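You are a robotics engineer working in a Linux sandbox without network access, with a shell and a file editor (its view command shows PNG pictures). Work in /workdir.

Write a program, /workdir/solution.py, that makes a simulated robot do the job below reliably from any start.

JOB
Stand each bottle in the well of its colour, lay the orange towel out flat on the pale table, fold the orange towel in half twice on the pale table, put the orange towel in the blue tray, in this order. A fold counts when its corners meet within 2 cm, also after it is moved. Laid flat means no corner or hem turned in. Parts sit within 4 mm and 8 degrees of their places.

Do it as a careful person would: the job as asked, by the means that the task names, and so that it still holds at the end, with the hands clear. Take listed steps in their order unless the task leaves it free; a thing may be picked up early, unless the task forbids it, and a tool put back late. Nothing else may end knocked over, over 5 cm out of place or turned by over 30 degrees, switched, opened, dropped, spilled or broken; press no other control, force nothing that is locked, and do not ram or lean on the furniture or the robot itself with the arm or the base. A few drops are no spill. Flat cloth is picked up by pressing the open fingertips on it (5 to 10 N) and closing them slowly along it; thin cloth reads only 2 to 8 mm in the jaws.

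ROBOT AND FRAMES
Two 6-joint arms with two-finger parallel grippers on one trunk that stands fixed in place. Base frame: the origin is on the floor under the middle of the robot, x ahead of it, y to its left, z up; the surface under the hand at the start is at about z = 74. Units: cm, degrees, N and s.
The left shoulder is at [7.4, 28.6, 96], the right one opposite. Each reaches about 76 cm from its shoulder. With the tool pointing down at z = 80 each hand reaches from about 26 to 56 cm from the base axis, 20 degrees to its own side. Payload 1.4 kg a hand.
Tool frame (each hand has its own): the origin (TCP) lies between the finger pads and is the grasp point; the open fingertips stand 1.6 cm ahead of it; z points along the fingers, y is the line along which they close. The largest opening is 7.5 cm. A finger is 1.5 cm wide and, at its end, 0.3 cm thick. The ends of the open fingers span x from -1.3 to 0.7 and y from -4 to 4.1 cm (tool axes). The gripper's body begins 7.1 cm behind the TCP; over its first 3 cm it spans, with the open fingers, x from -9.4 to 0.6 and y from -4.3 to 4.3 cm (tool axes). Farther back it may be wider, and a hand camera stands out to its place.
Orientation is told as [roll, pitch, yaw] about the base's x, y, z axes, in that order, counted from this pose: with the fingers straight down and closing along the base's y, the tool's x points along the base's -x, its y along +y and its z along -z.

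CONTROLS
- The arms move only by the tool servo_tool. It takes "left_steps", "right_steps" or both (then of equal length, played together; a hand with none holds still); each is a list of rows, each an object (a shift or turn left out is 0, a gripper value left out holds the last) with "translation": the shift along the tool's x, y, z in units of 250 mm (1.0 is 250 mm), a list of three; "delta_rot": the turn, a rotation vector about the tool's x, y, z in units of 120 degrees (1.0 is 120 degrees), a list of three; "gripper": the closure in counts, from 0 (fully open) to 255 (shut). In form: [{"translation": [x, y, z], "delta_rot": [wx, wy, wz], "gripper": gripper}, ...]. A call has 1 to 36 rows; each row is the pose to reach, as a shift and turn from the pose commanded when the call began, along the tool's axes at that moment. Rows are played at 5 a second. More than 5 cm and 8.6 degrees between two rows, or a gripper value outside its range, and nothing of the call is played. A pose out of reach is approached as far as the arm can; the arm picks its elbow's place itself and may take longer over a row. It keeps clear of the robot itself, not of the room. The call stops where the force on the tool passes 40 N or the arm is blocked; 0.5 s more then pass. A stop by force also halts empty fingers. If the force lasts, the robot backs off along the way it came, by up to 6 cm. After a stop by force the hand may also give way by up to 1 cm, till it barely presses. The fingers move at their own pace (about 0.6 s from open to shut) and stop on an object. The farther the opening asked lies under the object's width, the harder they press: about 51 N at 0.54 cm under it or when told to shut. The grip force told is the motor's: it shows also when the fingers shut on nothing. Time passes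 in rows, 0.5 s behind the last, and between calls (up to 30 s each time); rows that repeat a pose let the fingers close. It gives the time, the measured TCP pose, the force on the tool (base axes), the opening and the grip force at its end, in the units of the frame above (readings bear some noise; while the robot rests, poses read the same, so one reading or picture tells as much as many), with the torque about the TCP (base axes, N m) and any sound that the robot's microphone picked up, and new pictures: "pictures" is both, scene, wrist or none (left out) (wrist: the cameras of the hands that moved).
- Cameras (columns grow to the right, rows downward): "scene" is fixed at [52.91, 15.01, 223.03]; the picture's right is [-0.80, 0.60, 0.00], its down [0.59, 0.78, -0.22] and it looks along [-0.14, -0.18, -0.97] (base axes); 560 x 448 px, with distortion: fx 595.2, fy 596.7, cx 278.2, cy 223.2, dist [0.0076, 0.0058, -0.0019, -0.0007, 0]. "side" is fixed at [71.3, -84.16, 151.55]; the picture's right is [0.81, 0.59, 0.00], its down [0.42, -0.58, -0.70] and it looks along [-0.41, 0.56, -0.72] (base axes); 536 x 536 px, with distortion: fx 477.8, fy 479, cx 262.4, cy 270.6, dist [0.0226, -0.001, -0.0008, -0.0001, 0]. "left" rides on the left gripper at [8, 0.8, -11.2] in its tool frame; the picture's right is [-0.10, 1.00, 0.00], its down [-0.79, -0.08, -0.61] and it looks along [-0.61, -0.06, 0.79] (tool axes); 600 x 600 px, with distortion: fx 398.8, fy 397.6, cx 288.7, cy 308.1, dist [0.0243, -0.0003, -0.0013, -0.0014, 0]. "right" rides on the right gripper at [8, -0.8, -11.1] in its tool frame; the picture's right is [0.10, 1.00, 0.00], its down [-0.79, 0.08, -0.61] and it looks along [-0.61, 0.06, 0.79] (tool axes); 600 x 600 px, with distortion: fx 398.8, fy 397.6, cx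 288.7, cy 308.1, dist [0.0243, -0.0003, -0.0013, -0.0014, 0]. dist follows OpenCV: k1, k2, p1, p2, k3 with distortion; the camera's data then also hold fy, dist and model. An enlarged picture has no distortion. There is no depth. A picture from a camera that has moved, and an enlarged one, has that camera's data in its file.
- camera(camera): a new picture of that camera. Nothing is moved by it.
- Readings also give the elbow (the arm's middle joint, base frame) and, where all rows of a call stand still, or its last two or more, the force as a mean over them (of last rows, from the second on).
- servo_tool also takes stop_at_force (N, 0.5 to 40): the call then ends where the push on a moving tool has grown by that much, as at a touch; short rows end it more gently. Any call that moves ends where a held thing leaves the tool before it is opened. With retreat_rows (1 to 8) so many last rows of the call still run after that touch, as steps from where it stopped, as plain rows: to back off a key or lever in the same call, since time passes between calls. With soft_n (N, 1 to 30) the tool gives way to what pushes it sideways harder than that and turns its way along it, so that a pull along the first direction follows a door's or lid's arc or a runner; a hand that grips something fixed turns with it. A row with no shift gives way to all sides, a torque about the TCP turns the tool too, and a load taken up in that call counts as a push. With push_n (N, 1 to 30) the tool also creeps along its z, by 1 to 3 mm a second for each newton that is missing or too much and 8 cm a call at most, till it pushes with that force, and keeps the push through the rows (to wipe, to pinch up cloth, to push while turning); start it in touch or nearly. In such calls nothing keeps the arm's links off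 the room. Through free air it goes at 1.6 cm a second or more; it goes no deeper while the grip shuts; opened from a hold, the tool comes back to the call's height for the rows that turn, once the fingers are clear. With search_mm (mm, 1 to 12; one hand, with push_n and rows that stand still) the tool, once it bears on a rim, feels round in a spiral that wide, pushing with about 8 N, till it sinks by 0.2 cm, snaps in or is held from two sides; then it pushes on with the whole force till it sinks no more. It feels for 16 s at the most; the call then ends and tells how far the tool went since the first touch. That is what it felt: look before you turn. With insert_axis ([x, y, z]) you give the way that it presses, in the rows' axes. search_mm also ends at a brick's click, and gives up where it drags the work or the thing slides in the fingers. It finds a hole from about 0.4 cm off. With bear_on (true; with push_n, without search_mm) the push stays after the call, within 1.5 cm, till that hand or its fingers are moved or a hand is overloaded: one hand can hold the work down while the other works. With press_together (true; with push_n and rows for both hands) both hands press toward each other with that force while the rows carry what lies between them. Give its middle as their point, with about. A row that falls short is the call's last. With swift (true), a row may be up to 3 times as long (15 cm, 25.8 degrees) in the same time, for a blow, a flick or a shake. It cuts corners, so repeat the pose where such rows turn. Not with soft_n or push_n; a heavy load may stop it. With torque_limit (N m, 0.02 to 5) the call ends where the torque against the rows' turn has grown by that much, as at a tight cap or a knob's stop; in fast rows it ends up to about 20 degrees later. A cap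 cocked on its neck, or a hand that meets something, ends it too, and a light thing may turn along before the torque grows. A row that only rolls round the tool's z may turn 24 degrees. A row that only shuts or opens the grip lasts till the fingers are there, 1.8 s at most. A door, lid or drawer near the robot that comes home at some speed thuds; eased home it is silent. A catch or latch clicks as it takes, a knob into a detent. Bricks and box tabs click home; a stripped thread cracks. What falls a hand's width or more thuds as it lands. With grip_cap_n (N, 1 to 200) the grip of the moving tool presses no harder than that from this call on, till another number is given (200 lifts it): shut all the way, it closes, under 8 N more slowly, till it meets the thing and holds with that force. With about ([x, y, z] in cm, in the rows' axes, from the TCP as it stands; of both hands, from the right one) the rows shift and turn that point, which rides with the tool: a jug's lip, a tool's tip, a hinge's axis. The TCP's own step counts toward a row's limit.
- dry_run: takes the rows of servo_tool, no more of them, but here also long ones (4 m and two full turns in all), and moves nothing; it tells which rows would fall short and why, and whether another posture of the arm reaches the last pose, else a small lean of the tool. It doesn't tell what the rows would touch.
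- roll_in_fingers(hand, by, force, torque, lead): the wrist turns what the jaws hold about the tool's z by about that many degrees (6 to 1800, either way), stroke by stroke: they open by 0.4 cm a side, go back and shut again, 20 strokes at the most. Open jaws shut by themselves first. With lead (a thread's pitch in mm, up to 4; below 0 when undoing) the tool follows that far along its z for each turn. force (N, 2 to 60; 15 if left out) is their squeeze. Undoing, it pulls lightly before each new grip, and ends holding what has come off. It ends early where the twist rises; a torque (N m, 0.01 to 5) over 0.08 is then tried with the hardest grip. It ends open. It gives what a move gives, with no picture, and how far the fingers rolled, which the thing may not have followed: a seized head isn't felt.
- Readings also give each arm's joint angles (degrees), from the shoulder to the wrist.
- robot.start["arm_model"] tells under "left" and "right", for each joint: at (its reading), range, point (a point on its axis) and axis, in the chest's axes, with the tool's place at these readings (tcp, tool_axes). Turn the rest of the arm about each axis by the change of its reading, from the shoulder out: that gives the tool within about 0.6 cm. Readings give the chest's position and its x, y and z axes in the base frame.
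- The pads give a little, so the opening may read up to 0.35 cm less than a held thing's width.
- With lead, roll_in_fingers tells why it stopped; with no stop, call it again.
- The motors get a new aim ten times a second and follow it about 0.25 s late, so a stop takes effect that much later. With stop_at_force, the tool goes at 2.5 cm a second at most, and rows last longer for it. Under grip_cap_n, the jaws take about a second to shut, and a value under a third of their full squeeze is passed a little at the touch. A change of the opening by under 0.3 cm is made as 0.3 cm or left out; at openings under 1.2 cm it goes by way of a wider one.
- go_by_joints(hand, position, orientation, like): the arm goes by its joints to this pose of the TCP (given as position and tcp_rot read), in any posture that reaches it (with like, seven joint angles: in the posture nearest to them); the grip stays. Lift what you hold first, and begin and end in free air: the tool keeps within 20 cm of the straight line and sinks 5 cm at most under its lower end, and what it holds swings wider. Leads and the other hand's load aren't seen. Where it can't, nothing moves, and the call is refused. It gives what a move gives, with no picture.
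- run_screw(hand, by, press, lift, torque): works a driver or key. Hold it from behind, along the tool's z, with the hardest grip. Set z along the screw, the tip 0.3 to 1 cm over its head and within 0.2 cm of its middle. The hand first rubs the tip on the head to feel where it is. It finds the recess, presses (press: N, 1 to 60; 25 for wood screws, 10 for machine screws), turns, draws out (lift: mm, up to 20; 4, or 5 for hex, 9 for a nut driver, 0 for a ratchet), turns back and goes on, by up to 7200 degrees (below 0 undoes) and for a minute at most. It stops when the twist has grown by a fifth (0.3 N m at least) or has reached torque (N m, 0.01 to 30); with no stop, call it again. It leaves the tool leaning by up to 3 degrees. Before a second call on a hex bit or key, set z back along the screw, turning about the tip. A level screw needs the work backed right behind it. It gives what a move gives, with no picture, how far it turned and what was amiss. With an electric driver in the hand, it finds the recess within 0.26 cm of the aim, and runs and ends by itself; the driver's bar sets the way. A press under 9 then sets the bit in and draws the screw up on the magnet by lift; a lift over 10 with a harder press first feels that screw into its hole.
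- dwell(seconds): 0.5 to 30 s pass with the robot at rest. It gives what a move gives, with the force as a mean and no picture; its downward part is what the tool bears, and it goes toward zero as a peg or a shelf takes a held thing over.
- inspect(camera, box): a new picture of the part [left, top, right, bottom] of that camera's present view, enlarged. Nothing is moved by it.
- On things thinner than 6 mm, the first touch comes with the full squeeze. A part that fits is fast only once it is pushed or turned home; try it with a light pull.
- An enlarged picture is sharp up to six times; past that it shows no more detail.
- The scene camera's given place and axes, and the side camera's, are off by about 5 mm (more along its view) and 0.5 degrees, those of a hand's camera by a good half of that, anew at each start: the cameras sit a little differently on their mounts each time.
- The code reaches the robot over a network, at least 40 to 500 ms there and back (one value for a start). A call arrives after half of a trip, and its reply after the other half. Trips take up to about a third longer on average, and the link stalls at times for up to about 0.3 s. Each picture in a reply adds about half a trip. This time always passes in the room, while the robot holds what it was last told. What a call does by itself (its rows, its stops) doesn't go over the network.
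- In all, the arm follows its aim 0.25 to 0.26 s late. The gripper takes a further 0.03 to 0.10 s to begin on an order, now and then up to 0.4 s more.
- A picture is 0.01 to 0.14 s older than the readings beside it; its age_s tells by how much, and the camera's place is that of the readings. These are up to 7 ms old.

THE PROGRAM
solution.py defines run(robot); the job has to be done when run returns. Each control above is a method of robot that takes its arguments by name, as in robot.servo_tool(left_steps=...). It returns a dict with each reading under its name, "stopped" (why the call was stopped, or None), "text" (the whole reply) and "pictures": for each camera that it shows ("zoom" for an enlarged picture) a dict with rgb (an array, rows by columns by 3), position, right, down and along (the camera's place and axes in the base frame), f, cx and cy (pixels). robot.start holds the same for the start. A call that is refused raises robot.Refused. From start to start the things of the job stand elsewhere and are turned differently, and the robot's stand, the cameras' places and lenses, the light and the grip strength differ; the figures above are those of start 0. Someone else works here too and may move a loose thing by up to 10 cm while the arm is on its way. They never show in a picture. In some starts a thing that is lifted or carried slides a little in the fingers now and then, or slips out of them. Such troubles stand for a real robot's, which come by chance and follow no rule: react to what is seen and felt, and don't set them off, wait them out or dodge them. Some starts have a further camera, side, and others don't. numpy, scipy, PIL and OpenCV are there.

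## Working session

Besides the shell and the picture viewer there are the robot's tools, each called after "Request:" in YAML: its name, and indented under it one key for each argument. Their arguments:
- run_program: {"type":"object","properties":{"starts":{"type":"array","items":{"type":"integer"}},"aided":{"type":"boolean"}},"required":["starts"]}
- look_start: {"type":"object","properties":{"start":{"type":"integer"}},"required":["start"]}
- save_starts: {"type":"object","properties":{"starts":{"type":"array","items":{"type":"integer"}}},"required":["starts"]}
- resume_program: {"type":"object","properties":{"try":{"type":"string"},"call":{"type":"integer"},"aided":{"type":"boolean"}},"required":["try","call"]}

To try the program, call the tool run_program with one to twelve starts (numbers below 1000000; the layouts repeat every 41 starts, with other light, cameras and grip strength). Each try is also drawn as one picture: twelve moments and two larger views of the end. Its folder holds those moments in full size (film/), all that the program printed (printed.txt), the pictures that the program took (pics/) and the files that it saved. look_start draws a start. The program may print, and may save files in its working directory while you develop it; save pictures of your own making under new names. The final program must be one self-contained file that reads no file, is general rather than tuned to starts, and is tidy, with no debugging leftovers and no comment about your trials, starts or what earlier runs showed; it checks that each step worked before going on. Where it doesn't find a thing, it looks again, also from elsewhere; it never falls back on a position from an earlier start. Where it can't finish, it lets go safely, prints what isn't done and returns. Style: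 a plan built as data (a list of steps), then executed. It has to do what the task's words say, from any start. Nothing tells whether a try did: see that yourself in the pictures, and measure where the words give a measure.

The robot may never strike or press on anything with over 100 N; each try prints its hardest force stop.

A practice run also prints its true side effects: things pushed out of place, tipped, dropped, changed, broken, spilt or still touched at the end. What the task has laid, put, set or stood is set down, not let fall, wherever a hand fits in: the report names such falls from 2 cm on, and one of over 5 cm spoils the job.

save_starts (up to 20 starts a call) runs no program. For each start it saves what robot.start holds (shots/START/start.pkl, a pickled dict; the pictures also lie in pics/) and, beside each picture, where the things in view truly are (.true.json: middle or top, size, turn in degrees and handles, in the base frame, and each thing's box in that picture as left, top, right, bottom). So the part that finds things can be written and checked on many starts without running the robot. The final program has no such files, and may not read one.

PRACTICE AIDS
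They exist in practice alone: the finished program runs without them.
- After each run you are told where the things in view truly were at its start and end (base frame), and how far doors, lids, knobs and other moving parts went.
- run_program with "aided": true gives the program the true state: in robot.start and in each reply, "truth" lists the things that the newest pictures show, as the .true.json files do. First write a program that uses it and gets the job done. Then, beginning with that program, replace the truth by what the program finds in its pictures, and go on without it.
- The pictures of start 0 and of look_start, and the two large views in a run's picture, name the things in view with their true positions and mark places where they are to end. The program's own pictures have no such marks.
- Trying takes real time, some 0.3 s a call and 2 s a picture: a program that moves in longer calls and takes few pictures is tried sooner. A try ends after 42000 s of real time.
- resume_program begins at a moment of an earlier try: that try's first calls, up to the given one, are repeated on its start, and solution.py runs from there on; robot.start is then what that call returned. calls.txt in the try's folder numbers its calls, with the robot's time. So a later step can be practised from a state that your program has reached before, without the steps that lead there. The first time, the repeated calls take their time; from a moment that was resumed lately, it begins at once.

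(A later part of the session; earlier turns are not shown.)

```bash
cd /workdir && cat src/p2_reach.py; sed -n 1,291p src/p4_see.py
```

```text
# ---------------------------------------------------------------- reaching past things

# berth is the further room that a hand's bulk leaves, as its shape is known less well than the fingers'.
Box = namedtuple("Box", "pose half rounding berth", defaults=[0.0])


def ball(centre, radius):
    return Box(Pose(centre, np.eye(3)), np.zeros(3), radius)


def box_distance(box, points):
    over = np.abs(local(box.pose, points)) - box.half
    return norm(np.maximum(over, 0)) + np.minimum(over.max(-1), 0) - box.rounding


# The plate that bears the arms, the mast between them, and the unseen corner behind the left one.
OWN_BODY = [Box(frame([0, 0, 82.5], 0), np.array([16.7, 60, 3.7]), 0),
            Box(frame([-6, 0, 125], 0), np.array([4, 3, 40]), 2),
            Box(frame([-20, 46, 120], 0), np.array([20, 6, 30]), 0)]
ARM_RADIUS = 4.6
# Distance from the fingertip, and the finger's breadth and thickness there.
FINGER_SHAPE = [(0.15, 1.5, 0.3), (1, 1.9, 0.45), (2, 2.4, 0.7), (3, 3.5, 1), (4, 4.8, 1.4),
                (5.5, 7, 2.2)]
# Balls (x, y, z, radius) for the gripper's body, its motor, the wrist and the camera.
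HAND_BULK = ([(x, y, -7.4, 1.5) for x in (-0.8, -4.4, -8) for y in (-3.1, 0, 3.1)]
             + [(-4.4, 0, -11.5, 3.3), (*WRIST, 3.5), (4, 0, -11.5, 1.5), (8.9, 0, -12.3, 2.3)])
# A few large balls for the room that the hands leave each other.
HAND_ROOM = [(0, 0, -1, 3.5), (-4.8, 0, -7.5, 8.3), (*WRIST, 4), (8.9, 0, -12.3, 4.2)]


def hand_balls(opening=None):
    """Balls that stand for a hand; without an opening, for shut fingers and only coarsely."""
    if opening is None:
        return [(0, 0, 0.6, 1), (-1, 0, -3, 2.2)] + HAND_BULK
    return [(0.7 - thick / 2 - share * (broad - thick), side * (opening + thick) / 2,
             FINGERTIP[2] - back, thick / 2) for back, broad, thick in FINGER_SHAPE
            for share in (0, 0.5, 1) for side in (-1, 1)] + HAND_BULK


def arm_balls(hand, poses, balls):
    """Centres and radii of a hand's balls in these poses, and of seven more for the forearm."""
    balls = np.array(balls, float)
    elbow, end, motor, _ = skeleton(hand, inverse(hand, poses))
    centres = poses.p[..., None, :] + balls[:, :3] @ np.swapaxes(poses.R, -1, -2)
    return (np.concatenate([centres, motor[..., None, :], np.linspace(end, elbow, 6, axis=-2)], -2),
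            np.r_[balls[:, 3], [3.8] * 7])


def clearance(hand, poses, obstacles, opening=None, other=None):
    """For each pose, the least gap to the table, the obstacles, the robot and the other hand."""
    centres, radii = arm_balls(hand, poses, hand_balls(opening))
    bulk = np.arange(len(radii), 0, -1) <= 7 + len(HAND_BULK)
    gaps = [box_distance(box, centres) - radii - box.berth * bulk for box in OWN_BODY + obstacles]
    gaps.append((centres[..., 2] - TABLE_Z - radii)[..., bulk])
    near = centres[..., :-7, :] - shoulder(hand)
    for link in (centres[..., -1:, :] - shoulder(hand), -10 * UP):
        share = np.clip((near * link).sum(-1) / (link * link).sum(-1), 0, 1)
        gaps.append(norm(near - share[..., None] * link) - ARM_RADIUS - radii[:-7])
    if other is not None:
        centres, radii = arm_balls(hand, poses, HAND_ROOM)
        others, sizes = arm_balls(opposite(hand), other, HAND_ROOM)
        gaps.append((norm(centres[..., None, :] - others) - sizes).min(-1) - radii)
    return np.min([gap.min(-1) for gap in gaps], axis=0)


def opposite(hand):
    return "right" if hand == "left" else "left"


def tightness(gap):
    return np.where(gap > 0.15, 5 * np.clip(1 - gap / 2.5, 0, 1) ** 2, np.inf)


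def awkwardness(rig, hand, poses, obstacles, opening=None, other=None):
    """A cost for each pose that rises near obstacles and the joints' ends, to infinity."""
    slack = rig.arms[hand].slack(poses)
    cost = np.where(slack > 1.5, 4 * np.clip(1 - slack / 14, 0, 1) ** 2, np.inf)
    fit = np.isfinite(cost)
    if fit.any():
        cost[fit] += tightness(clearance(hand, chosen(poses, fit), obstacles, opening, other))
    return cost


def swing(hand, a, b, count):
    """Waypoints from pose a to pose b, with all joints turning evenly."""
    return [forward(hand, q)
            for q in np.linspace(inverse(hand, a), inverse(hand, b), count + 1)[1:]]


def route(rig, hand, goal, obstacles):
    """Six waypoints that take a raised hand to a raised goal, clear of the obstacles."""
    arm = rig.arms[hand]
    straight = arm.between(arm.aim, goal, np.arange(1, 7) / 6)
    ends = inverse(hand, stacked([arm.aim, goal]))
    ways = [swing(hand, arm.aim, goal, 6), [chosen(straight, k) for k in range(6)]]
    for facing in (-20 * HANDS[hand], ends[:, 0].mean()):
        ahead = forward(hand, [facing, 12, 96, 62, 0, ends[:, 5].mean()])
        ways.append(swing(hand, arm.aim, ahead, 3) + swing(hand, ahead, goal, 3))

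    def risk(way):
        poses = stacked([pose for a, b in zip([arm.aim] + way, way) for pose in swing(hand, a, b, 2)])
        room = np.minimum(clearance(hand, poses, obstacles, arm.opening),
                          3 + poses.p[:, 2] - min(arm.aim.p[2], goal.p[2], TRAVEL_Z + 3))
        return round(np.sum(np.maximum(1.5 - room, 0) ** 3))

    return min(ways, key=risk)


def approach(rig, goals, obstacles, **options):
    """Take raised hands to raised goals: together, or else one after the other, or else back again."""
    def ways(hands):
        return {hand: route(rig, hand, goals[hand], obstacles) for hand in hands}

    def astray(hand):
        return norm(rig.arms[hand].pose.p - goals[hand].p) > 2

    starts = {hand: rig.arms[hand].aim for hand in goals}
    stopped = rig.move(ways(goals), **options)
    if stopped == OUT_OF_REACH:
        for hand in (*goals, *goals):
            stopped = rig.move(ways([hand]), **options)
    for hand in filter(astray, goals):
        stopped = stopped or rig.move({hand: [goals[hand]]}, **options)
    if stopped or any(map(astray, goals)):
        for hand, start in starts.items():
            rig.move({hand: route(rig, hand, start, obstacles)})
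        raise Trouble(stopped or "the arms are in each other's way")


def descend(rig, hand, goal, tolerance):
    """Ease a hand straight down to its goal."""
    above = rig.arms[hand].pose.p[2] - goal.p[2]
    if above > 2:
        rig.go(hand, *(shifted(goal, z * UP) for z in (0.6 * above, 1.2, 0)))
    rig.settle(hand, goal, tolerance)


def raise_hands(rig, obstacles, hands=tuple(HANDS)):
    """Draw low hands up to the height at which they pass over everything."""
    ways = {}
    for hand in hands:
        arm = rig.arms[hand]
        rise = TRAVEL_Z - placed(arm.aim, FINGERTIP)[2]
        if rise > 1:
            shift = at_height(combinations((-6, -3, 0, 3, 6), (-6, -3, 0, 3, 6)).T, rise)
            turns = np.tile(arm.aim.R, (len(shift), 1, 1))
            cost = norm(shift[:, :2]) + sum(np.minimum(awkwardness(
                rig, hand, Pose(arm.aim.p + share * shift, turns), obstacles, arm.opening), 30)
                for share in (0.3, 0.6, 1))
            ways[hand] = [shifted(arm.aim, shift[cost.argmin()])]
    if ways and rig.move(ways):
        for hand, way in ways.items():
            rig.move({hand: way})


# Joint angles that hold an arm over the robot's own plate, or folded back behind it.
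RESTING = {
    "left": [(-60, -3, 103, 70, 0, 0), (-85, -3, 103, 70, 0, 0), (-6, -55, 135, -60, 0, 0)],
    "right": [(-50, -3, 103, 70, 0, 0), (-90, -3, 103, 70, 0, 0), (-115, -3, 103, 70, 0, 0)],
}


def make_way(rig, hand, obstacles):
    """Rest a raised hand on its own side, unless it is there already."""
    if HANDS[hand] * rig.arms[hand].pose.p[1] < 25:
        rest = max(RESTING[hand], key=lambda q: -abs(q[0] - 40 * HANDS[hand]))
        approach(rig, {hand: forward(hand, rest)}, obstacles)


def hidden_by(hand, pose, eye, points):
    """Which points an arm in this pose hides from the eye."""
    centres, radii = arm_balls(hand, pose, hand_balls())
    centres = np.vstack([centres, np.linspace(centres[-1], shoulder(hand), 6)]) - eye
    widths = np.arcsin(np.minimum((np.r_[radii, [ARM_RADIUS] * 6] + 1.5) / norm(centres), 1))
    return (unit(points - eye) @ unit(centres).T > np.cos(widths)).any(-1)


def behind_arms(rig, points):
    return np.any([hidden_by(hand, arm.pose, rig.scene.pose.p, points)
                   for hand, arm in rig.arms.items()], axis=0)


def clear_view(rig, points, obstacles, hands=tuple(HANDS)):
    """Rest those arms that hide any of these points from the scene camera; they must be raised."""
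    ways = {}
    for hand in hands:
        now = inverse(hand, rig.arms[hand].aim)
        best = min([now] + RESTING[hand], key=lambda q: 1e-4 * np.abs(now - q).max()
                   + hidden_by(hand, forward(hand, q), rig.scene.pose.p, points).mean())
        if best is not now:
            ways[hand] = route(rig, hand, forward(hand, best), obstacles)
    if ways:
        rig.travel(ways)


# ---------------------------------------------------------------- seeing rigid things

COLOURS = ("red", "purple", "yellow", "blue", "green")
# Hue, its tolerance and the least saturation, on logarithmic colour ratios.
HUES = {"red": (8, 20, 0.55), "purple": (-55, 25, 0.33), "yellow": (85, 13, 0.6),
        "blue": (-138, 26, 0.25), "green": (135, 22, 0.55), "orange": (49, 19, 0.52),
        "pale blue": (-157, 14, 0.22)}
TABLE = Grid((12, -85), (88, 64), 0.25)
BENCH = Grid((13, -12), (64, 64), 0.125)
DIRECTIONS = circle(1, count=36)[:, :2].T

BOTTLE_RADIUS, BOTTLE_HEIGHT = 1.45, 8.0
BOTTLE = np.vstack([circle(1.3), circle(1.42, 0.15), circle(1.42, 5.8), circle(0.83, 7.95)])
HOLDER_SIZE, BOARD_SIZE, TRAY_SIZE = np.array([[24.4, 5.6, 2.8], [26, 19, 0.9], [33, 24, 3.5]])
BOARD_Z = TABLE_Z + BOARD_SIZE[2]
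WELLS = np.outer(np.arange(-2, 3), [4.8, 0, 0])
RING_RADIUS, WELL_DEPTH = 1.91, 2.3
TRAY = np.vstack([corner + circle(2.2, z) for corner in rectangle(*TRAY_SIZE[:2] - 4.4)
                  for z in (2.0, TRAY_SIZE[2])])

# The pose of the holder's top face, and the place on it of each colour's well.
Holder = namedtuple("Holder", "pose wells")


def tint(view):
    return -np.diff(np.log(blurred(view.rgb, 0.7) * view.balance + 8), axis=-1) - [0.04, 0.08]


def coloured(view, colour, strength=1.0):
    hue, tolerance, least = HUES[colour]
    tints = tint(view)
    return (abs(wrapped(bearing(tints) - hue)) < tolerance) & (norm(tints) > strength * least)


def mask_from_above(view, mask, grid, z=TABLE_Z):
    return view.from_above(mask.astype(np.float32), grid, z) > 0.5


def broad_patches(view, colour):
    """Where a scene view shows more of a colour than a bottle has, with a margin."""
    broad = morph(mask_from_above(view, coloured(view, colour), TABLE), cv2.MORPH_ERODE, 9)
    return sample(morph(broad, cv2.MORPH_DILATE, 18), TABLE.pixel(view.table_points())) > 0.5


def wooden(view):
    tints = tint(view)
    return ((abs(bearing(tints) - 65) < 25) & (abs(norm(tints) - 0.33) < 0.2)
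            & (view.rgb[..., 1] * view.balance[1] > 55))


def moved(pose, change):
    """A pose that is shifted along the base's axes and turned about its own."""
    return Pose(pose.p + change[:3], pose.R @ turn_by(change[3:]))


def fit_outline(view, mask, shape, guess, spread, hidden=None):
    """The misfit and the pose at which a convex shape has the outline of the mask.

    spread tells how far each of the pose's six values may be from the guess.
    """
    outline = cv2.convexHull(np.argwhere(mask)[:, ::-1])[:, 0]
    seen = outline @ DIRECTIONS
    unseen = view.rgb.max(-1) == 0 if hidden is None else hidden | (view.rgb.max(-1) == 0)
    unseen[[0, -1]] = unseen[:, [0, -1]] = True
    cut_off = sample(morph(unseen, cv2.MORPH_DILATE, 3), outline[seen.argmax(0)]) > 0
    scale = norm(guess.p - view.pose.p) / view.K[0, 0]

    def misses(values):
        points = placed(moved(guess, values * spread), shape)
        over = (view.pixel(points) @ DIRECTIONS).max(0) - seen.max(0) - 0.3
        return np.where(cut_off, np.minimum(over, 0), over)

    values = least_squares(lambda v: np.r_[misses(v) / 1.5, v], np.zeros(6), loss="soft_l1",
                           max_nfev=25).x
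    return scale * np.sqrt(np.mean(misses(values) ** 2)), moved(guess, values * spread)


def ring_masks(view, grid, z):
    """For each colour, its thin traces on a grid."""
    masks = [mask_from_above(view, coloured(view, colour), grid, z) for colour in COLOURS]
    radius = round(0.45 / grid.step)
    return [mask & ~morph(morph(mask, cv2.MORPH_ERODE, radius), cv2.MORPH_DILATE, radius + 2)
            for mask in masks]


def find_holder(view):
    top = BOARD_Z + HOLDER_SIZE[2]
    off_ring = abs(norm(Grid.around([0, 0], 2.7, BENCH.step).points(0)) - RING_RADIUS)
    kernel = (off_ring < 0.25) / np.sum(off_ring < 0.25)
    rings = np.stack([cv2.filter2D(mask.astype(np.float32), -1, kernel)
                      for mask in ring_masks(view, BENCH, top)], -1)
    best = rings.max(-1)
    middles = BENCH.point(np.c_[np.unravel_index(np.argsort(-best, None)[:400], best.shape)], top)
    rows = middles[:, None, None] + WELLS @ turn_by(-np.arange(180)[:, None] * UP)
    scores = sample(best, BENCH.pixel(rows).reshape(len(middles), -1, 2)).reshape(-1, 5).sum(-1)
    if scores.max() < 1.0:
        raise Trouble("the bottle holder is not in sight")
    row = rows.reshape(-1, 5, 3)[scores.argmax()]
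    order = linear_sum_assignment(-sample(rings, BENCH.pixel(row)))[1]
    wells = {COLOURS[k]: well for k, well in zip(order, WELLS)}
    return fit_holder(view, Holder(frame(row[2], bearing(row[4] - row[0])), wells))


def fit_holder(view, holder):
    """The holder where this view shows its rings, which must be near where they are expected."""
    grid = Grid.around(holder.pose.p, 13.5, 0.06)
    spread = np.array([0.7, 0.7, 0.25, 1.0, 2.0, 2.0])
    traces = [grid.point(np.argwhere(mask)[::3], holder.pose.p[2])
              for mask in ring_masks(view, grid, holder.pose.p[2])]
    wells = np.repeat([holder.wells[colour] for colour in COLOURS], list(map(len, traces)), axis=0)
    rays = np.vstack(traces) - view.pose.p

    def off_ring(values):
        pose = moved(holder.pose, values * spread)
        eye, slopes = local(pose, view.pose.p), rays @ pose.R
        return norm(eye - slopes * eye[2] / slopes[:, 2:] - wells) - RING_RADIUS

    values = np.zeros(6)
    for band in (1.2, 0.6, 0.35):
        near = abs(off_ring(values)) < band
        if near.sum() < 250:
            raise Trouble("the bottle holder is not where it was")
        weights = near * 40 / norm(rays)
        values = least_squares(lambda v: np.r_[weights * off_ring(v), v], values).x
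    if near.sum() < 0.75 * np.sum(abs(off_ring(values)) < 0.8):
        raise Trouble("the bottle holder is not where it was")
    dbg("holder fit", near.sum(), np.sum(abs(off_ring(values)) < 0.8), off_ring(values)[near].std(), values * spread)  #dbg
    return holder._replace(pose=moved(holder.pose, values * spread))


def bottle_mask(view, colour, holder, region, barred=False):
    """What a view shows of a bottle within the hull of some points, without its well's ring."""
    mask = coloured(view, colour) & (hull_mask(view.rgb.shape, view.pixel(region)) > barred)
    well = holder.wells[colour]
    scale = view.K[0, 0] / norm(placed(holder.pose, well) - view.pose.p)
    marks = np.vstack([well + circle(2.7), well + rectangle(4, 5.6) - 2.5 * UP])
    mask &= (~hull_mask(mask.shape, view.pixel(placed(holder.pose, marks)))
             | morph(mask, cv2.MORPH_OPEN, int(np.ceil(0.33 * scale))))
    scale = view.K[0, 0] / norm(np.mean(region, axis=0) - view.pose.p)
    parts = patches(mask, 0.25 * scale ** 2)
    if not parts or parts[0].sum() < 2 * scale ** 2:
        raise Trouble(f"the {colour} bottle is not in sight")
    apart = cv2.distanceTransform((~parts[0]).astype(np.uint8), cv2.DIST_L2, 3) / scale
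    return np.any([part for part in parts if apart[part].min() < 2.9], axis=0)


def lying_pose(spot, facing):
    return Pose(spot + BOTTLE_RADIUS * UP - BOTTLE_HEIGHT / 2 * heading(facing),
                turn_by(np.multiply.outer(facing, UP)) @ turn("y", 90))


def stands(bottle):
    return bottle.R[2, 2] > 0.7


def refit_bottle(view, mask, guess, hidden=None):
    """Fit a resting bottle, which can only be shifted and turned on what bears it."""
    spread = np.array([3, 3, 0, 0 if stands(guess) else 30, 0, 0])
    return fit_outline(view, mask, BOTTLE, guess, spread, hidden)


def shows_seated(view, room, colour):
    """Whether a bottle's top shows over its well, if only palely where it glints."""
    top = placed(room.over_well(colour, -WELL_DEPTH), np.vstack([circle(1, 6.1), circle(0.6, 7.5)]))
    return sample(coloured(view, colour, 0.45), view.pixel(top)).mean() > 0.75


def find_bottle(view, room, colour):
    """The pose of a bottle: its origin is the middle of its bottom, and z points to its cap."""
    if shows_seated(view, room, colour):
        return room.over_well(colour, -WELL_DEPTH)
    region = placed(room.wall, rectangle(90, 100) + [0, -50.1, 2])
    mask = bottle_mask(view, colour, room.holder, region, broad_patches(view, "pale blue"))
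    middle = np.argwhere(mask).mean(0)[::-1]
    foot = view.point(middle, BOARD_Z + 3.8)
    trace = view.point(np.argwhere(mask)[:, ::-1], TABLE_Z + BOTTLE_RADIUS)
    along = bearing(np.linalg.eigh(np.cov(trace.T))[1][:, 2])
    foot, spot = (at_height(point, room.ground(point)) for point in (foot, trace.mean(0)))
    guesses = [frame(foot, 0), lying_pose(spot, along), lying_pose(spot, along + 180)]
    others = np.any([coloured(view, other) for other in COLOURS if other != colour], axis=0)
    fits = [refit_bottle(view, mask, guess, others) for guess in guesses]
    pose = min(fits, key=lambda fit: fit[0])[1]
    level = room.ground(placed(pose, 3 * UP)) + BOTTLE_RADIUS * (not stands(pose))
    misfit, pose = refit_bottle(view, mask, Pose(at_height(pose.p, level), pose.R), others)
    dbg("bottle", colour, [round(fit[0], 2) for fit in fits], pose.p, pose.R[:, 2])  #dbg
    if misfit > 0.65:
        raise Trouble(f"the {colour} bottle cannot be made out")
    return pose


def find_board(view, holder):
    """The pose of the board along which the holder lies, from its four faint edges."""
    grid = Grid.around(holder.pose.p, 38, 0.2)
    bare = morph(mask_from_above(view, wooden(view), grid, BOARD_Z), cv2.MORPH_ERODE, 3)
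    shades = np.dstack([np.log(view.rgb.mean(2) + 8), 3 * tint(view)]).astype(np.float32)
    shades = blurred(view.from_above(shades, grid, BOARD_Z), 1.0)
    slopes = [bare[..., None] * np.clip(np.gradient(shades, axis=k), -0.03, 0.03) for k in (0, 1)]
    cells = np.round(BOARD_SIZE[:2] / grid.step).astype(int)
    offsets = grid.points(0) - at_height(holder.pose.p, 0)
    candidates = []
    for yaw in bearing(holder.pose.R[:, 0]) + np.arange(-36, 37, 1.5):
        R = turn("z", yaw)
        pixels = grid.pixel(holder.pose.p + offsets @ R.T)
        score = -9.0 * (norm(offsets) > 20)
        for k, window in enumerate([(cells[1], 1), (1, cells[0])]):
            across = sample(R[0, k] * slopes[0] + R[1, k] * slopes[1], pixels)
            edge = np.sqrt(norm(cv2.blur(across, window)))
            score += np.roll(edge, cells[k] // 2, k) + np.roll(edge, -cells[k] // 2, k)
        middle = holder.pose.p + R @ offsets.reshape(-1, 3)[score.argmax()]
        candidates.append((score.max(), Pose(at_height(middle, TABLE_Z), R)))
    return max(candidates, key=lambda candidate: candidate[0])[1]


def find_wall(view):
    """A frame at the table's left end, where a wall stands; its y points into the wall."""
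    wood = morph(mask_from_above(view, wooden(view), TABLE), cv2.MORPH_OPEN, 3)
    top = (patches(wood) or [wood])[0]
    rows = np.arange(30, 200, 5)
    ends = TABLE.point(np.c_[rows, top.shape[1] - top[rows, ::-1].argmax(1)])
    lines = [frame(end, facing) for end in ends for facing in range(-4, 5)]

    def support(line):
        beyond = local(line, ends)[:, 1]
        return np.sum(abs(beyond) < 0.3) - 2 * np.sum(beyond > 1)

    return max(lines, key=support)


def find_tray(view, hidden):
    region = hull_mask(view.rgb.shape, view.pixel(TABLE.corners()))
    scale = view.K[0, 0] / (view.pose.p[2] - TABLE_Z)
    parts = patches(morph(coloured(view, "pale blue") & region, cv2.MORPH_OPEN, 2), 12 * scale ** 2)
    if not parts or parts[0].sum() < 80 * scale ** 2:
        raise Trouble("the blue tray is not in sight")
    # An arm or the towel may cut the tray's picture in pieces.
    middles = [np.argwhere(part).mean(0) / scale for part in parts]
    mask = np.any([part for part, at in zip(parts, middles) if norm(at - middles[0]) < 32], axis=0)
    trace = view.point(np.argwhere(mask)[:, ::-1], TABLE_Z + TRAY_SIZE[2])
    middle, _, yaw = cv2.minAreaRect(trace[:, :2].astype(np.float32))
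    misfit, pose = min((fit_outline(view, mask, TRAY, frame(at_height(middle, TABLE_Z), facing),
                                    np.array([20, 20, 0, 0, 0, 60]), hidden | coloured(view, "orange"))
                        for facing in (0, yaw, yaw + 90)), key=lambda fit: fit[0])
    dbg("tray", misfit, pose.p, bearing(pose.R[:, 0]))  #dbg
    if misfit > 0.8:
        raise Trouble("the blue tray cannot be made out")
    return frame(pose.p, (bearing(pose.R[:, 0]) + 90) % 180 - 90)


def slab(pose, size, rounding=0.0, berth=0.0):
    return Box(shifted(pose, size[2] / 2 * UP), size / 2 - rounding, rounding, berth)


class Room:
    """Where the rigid things were last seen."""

    def __init__(self):
        self.wall = self.board = self.tray = self.holder = self.held = self.towel = None
        self.tray_shift, self.misses, self.laid, self.packet_facing = 0.0, 0, None, 0.0
        self.bottles, self.tries, self.calibrated, self.lead = {}, Counter(), False, "right"
        self.cloth = np.zeros((0, 3))

    def off_towel(self, points):
        return np.min(norm(points[:, None] - self.cloth), axis=1, initial=99)

    def ground(self, point):
        on_board = np.all(abs(local(self.board, point))[..., :2] < BOARD_SIZE[:2] / 2 + 0.7, -1)
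        return np.where(on_board, BOARD_Z, TABLE_Z)

    def over_well(self, colour, height, facing=0):
        pose, wells = self.holder
        return Pose(placed(pose, wells[colour] + height * UP), pose.R @ turn("z", facing))

    def seated(self, colour):
        bottle = self.bottles.get(colour)
        return bool(bottle and norm(bottle.p - self.over_well(colour, -WELL_DEPTH).p) < 0.7)

    def obstacles(self, but=()):
        berth = 1.2 * all(map(self.seated, COLOURS))
        boxes = {colour: Box(Pose(placed(bottle, 4 * UP), bottle.R), 2.8 * UP, BOTTLE_RADIUS, berth)
                 for colour, bottle in self.bottles.items()}
        if self.wall:
            boxes["wall"] = slab(shifted(self.wall, [0, 5, -10]), np.array([200, 10, 200]))
        if self.holder:
            boxes["holder"] = slab(shifted(self.holder.pose, -HOLDER_SIZE[2] * UP), HOLDER_SIZE)
        if self.board:
            boxes["board"] = slab(self.board, BOARD_SIZE)
        if self.tray:
            boxes["tray"] = slab(self.tray, TRAY_SIZE, 0.5, 0.8)
        return [box for name, box in boxes.items() if name not in but]
```

```bash
cd /workdir && cat dev/v.py | head -30; cat dev/s.py; python3 dev/s2.py 4 480 075_start6:114:130 075_start9:113:119 -- scene; grep -E 'STAND|INSERT|TROUBLE|PART' runs/075_start6/log.txt | head -20 | cut -c1-150
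```

```text
#!/usr/bin/env python3
# v.py run cols size first last [name]: views from views.pkl
import sys,glob,cv2
sys.path.insert(0,'/workdir/dev')
from common import *
def views(run):
    import sol
    out=[]
    with open(f'/workdir/runs/{run}/views.pkl','rb') as f:
        while True:
            try: d=pickle.load(f)
            except EOFError: break
            v=sol.View(cv2.imdecode(d['jpg'],1),d['K'],sol.Pose(*d['pose']));v.balance=d['balance'];v.n=d['n'];v.name=d['name'];v.truth=d['truth'];v.tools={h:sol.Pose(*p) for h,p in d['tools'].items()};v.openings=d['openings'];out.append(v)
    return out
if __name__=='__main__':
    a=sys.argv;V=[v for v in views(a[1]) if int(a[4])<=v.n<=int(a[5]) and (len(a)<7 or v.name in a[6:])]
    montage([v.rgb for v in V],int(a[2]),'/workdir/viz/a.jpg',[v.n for v in V],int(a[3]));print(len(V))
#!/usr/bin/env python3
# s.py run cols size first last [names]: views and side pictures in order; full scene views skipped
import sys,glob,os;sys.path.insert(0,'/workdir/dev');os.chdir('/tmp')
from v import *
import sol
def items(run,a,b,names=()):
    I=[]
    for v in views(run):
        if not a<=v.n<=b or (names and v.name not in names): continue
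        if v.name=='scene':
            c=v.point(np.array(v.rgb.shape[1::-1])/2,74);r=sol.norm(c-v.pose.p)*v.rgb.shape[0]/v.K[0,0]/2
            if r>42 and 'full' not in names: continue
            I.append((v.n,v.from_above(v.rgb,sol.Grid.around(c,r,r/250),74.6)[::-1,::-1],'top'))
        elif os.path.exists(f'/workdir/runs/{run}/d{v.n:03d}_low.jpg'): I.append((v.n,cv2.imread(f'/workdir/runs/{run}/d{v.n:03d}_low.jpg')[...,::-1],v.name[0]))
        elif v.pose.R[2,2]>-0.3: I.append((v.n,v.rgb[::-1,::-1],v.name[0]))
        else: I.append((v.n,v.rgb[30:480,75:525],v.name[0]))
    for f in glob.glob(f'/workdir/runs/{run}/d*_side.jpg'):
        n=int(os.path.basename(f)[1:].split('_')[0])
        if a<=n<=b and (not names or 'side' in names): I.append((n,cv2.imread(f)[...,::-1],'side'))
    return sorted(I,key=lambda i:i[0])
if __name__=='__main__':
    a=sys.argv;I=[(r.split('start')[1]+':%d%s'%(n,k[0]),im) for r in a[1].split(',') for n,im,k in items(r,int(a[4]),int(a[5]),a[6:])]
    montage([i[1] for i in I],int(a[2]),'/workdir/viz/a.jpg',[i[0] for i in I],int(a[3]));print(len(I))
5
[24 27s] INSERT red 1.17 left [ 0.  0. -1.] 5.0
[42 54s] INSERT purple 1.19 left [ 0.  0. -1.] 5.0
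[58 74s] INSERT yellow 1.18 left [ 0.  0. -1.] 5.0
[75 92s] INSERT green 1.24 left [ 0.  0. -1.] 5.0
[92 115s] TROUBLE no grip takes the red bottle to its well 
[95 120s] STAND blue 1.79 left [0.97 0.   0.26] 5.0 [27.    5.54 75.45] False
[108 143s] STAND blue 0.54 left [ 0.74 -0.   -0.67] 5.0 [32. 12. 74.] True
[111 150s] TROUBLE the blue bottle is not where it was 
[115 156s] STAND blue 1.21 left [ 0.81  0.   -0.59] 5.0 [35. 12. 74.] True
[122 177s] TROUBLE stopped in row 18 (left hand): the held thing left the tool; the commanded pose is now the measured one 
[126 182s] TROUBLE the blue bottle is not in sight 
[129 185s] TROUBLE the blue bottle is not in sight 
[132 188s] TROUBLE the blue bottle is not in sight 
[135 191s] TROUBLE the blue bottle is not in sight 
[138 194s] TROUBLE the blue bottle is not in sight 
[141 196s] TROUBLE the blue bottle is not in sight 
[144 200s] TROUBLE the blue bottle is not in sight 
[147 202s] TROUBLE the blue bottle is not in sight 
[150 205s] TROUBLE the blue bottle is not in sight 
[153 208s] TROUBLE the blue bottle is not in sight 
```

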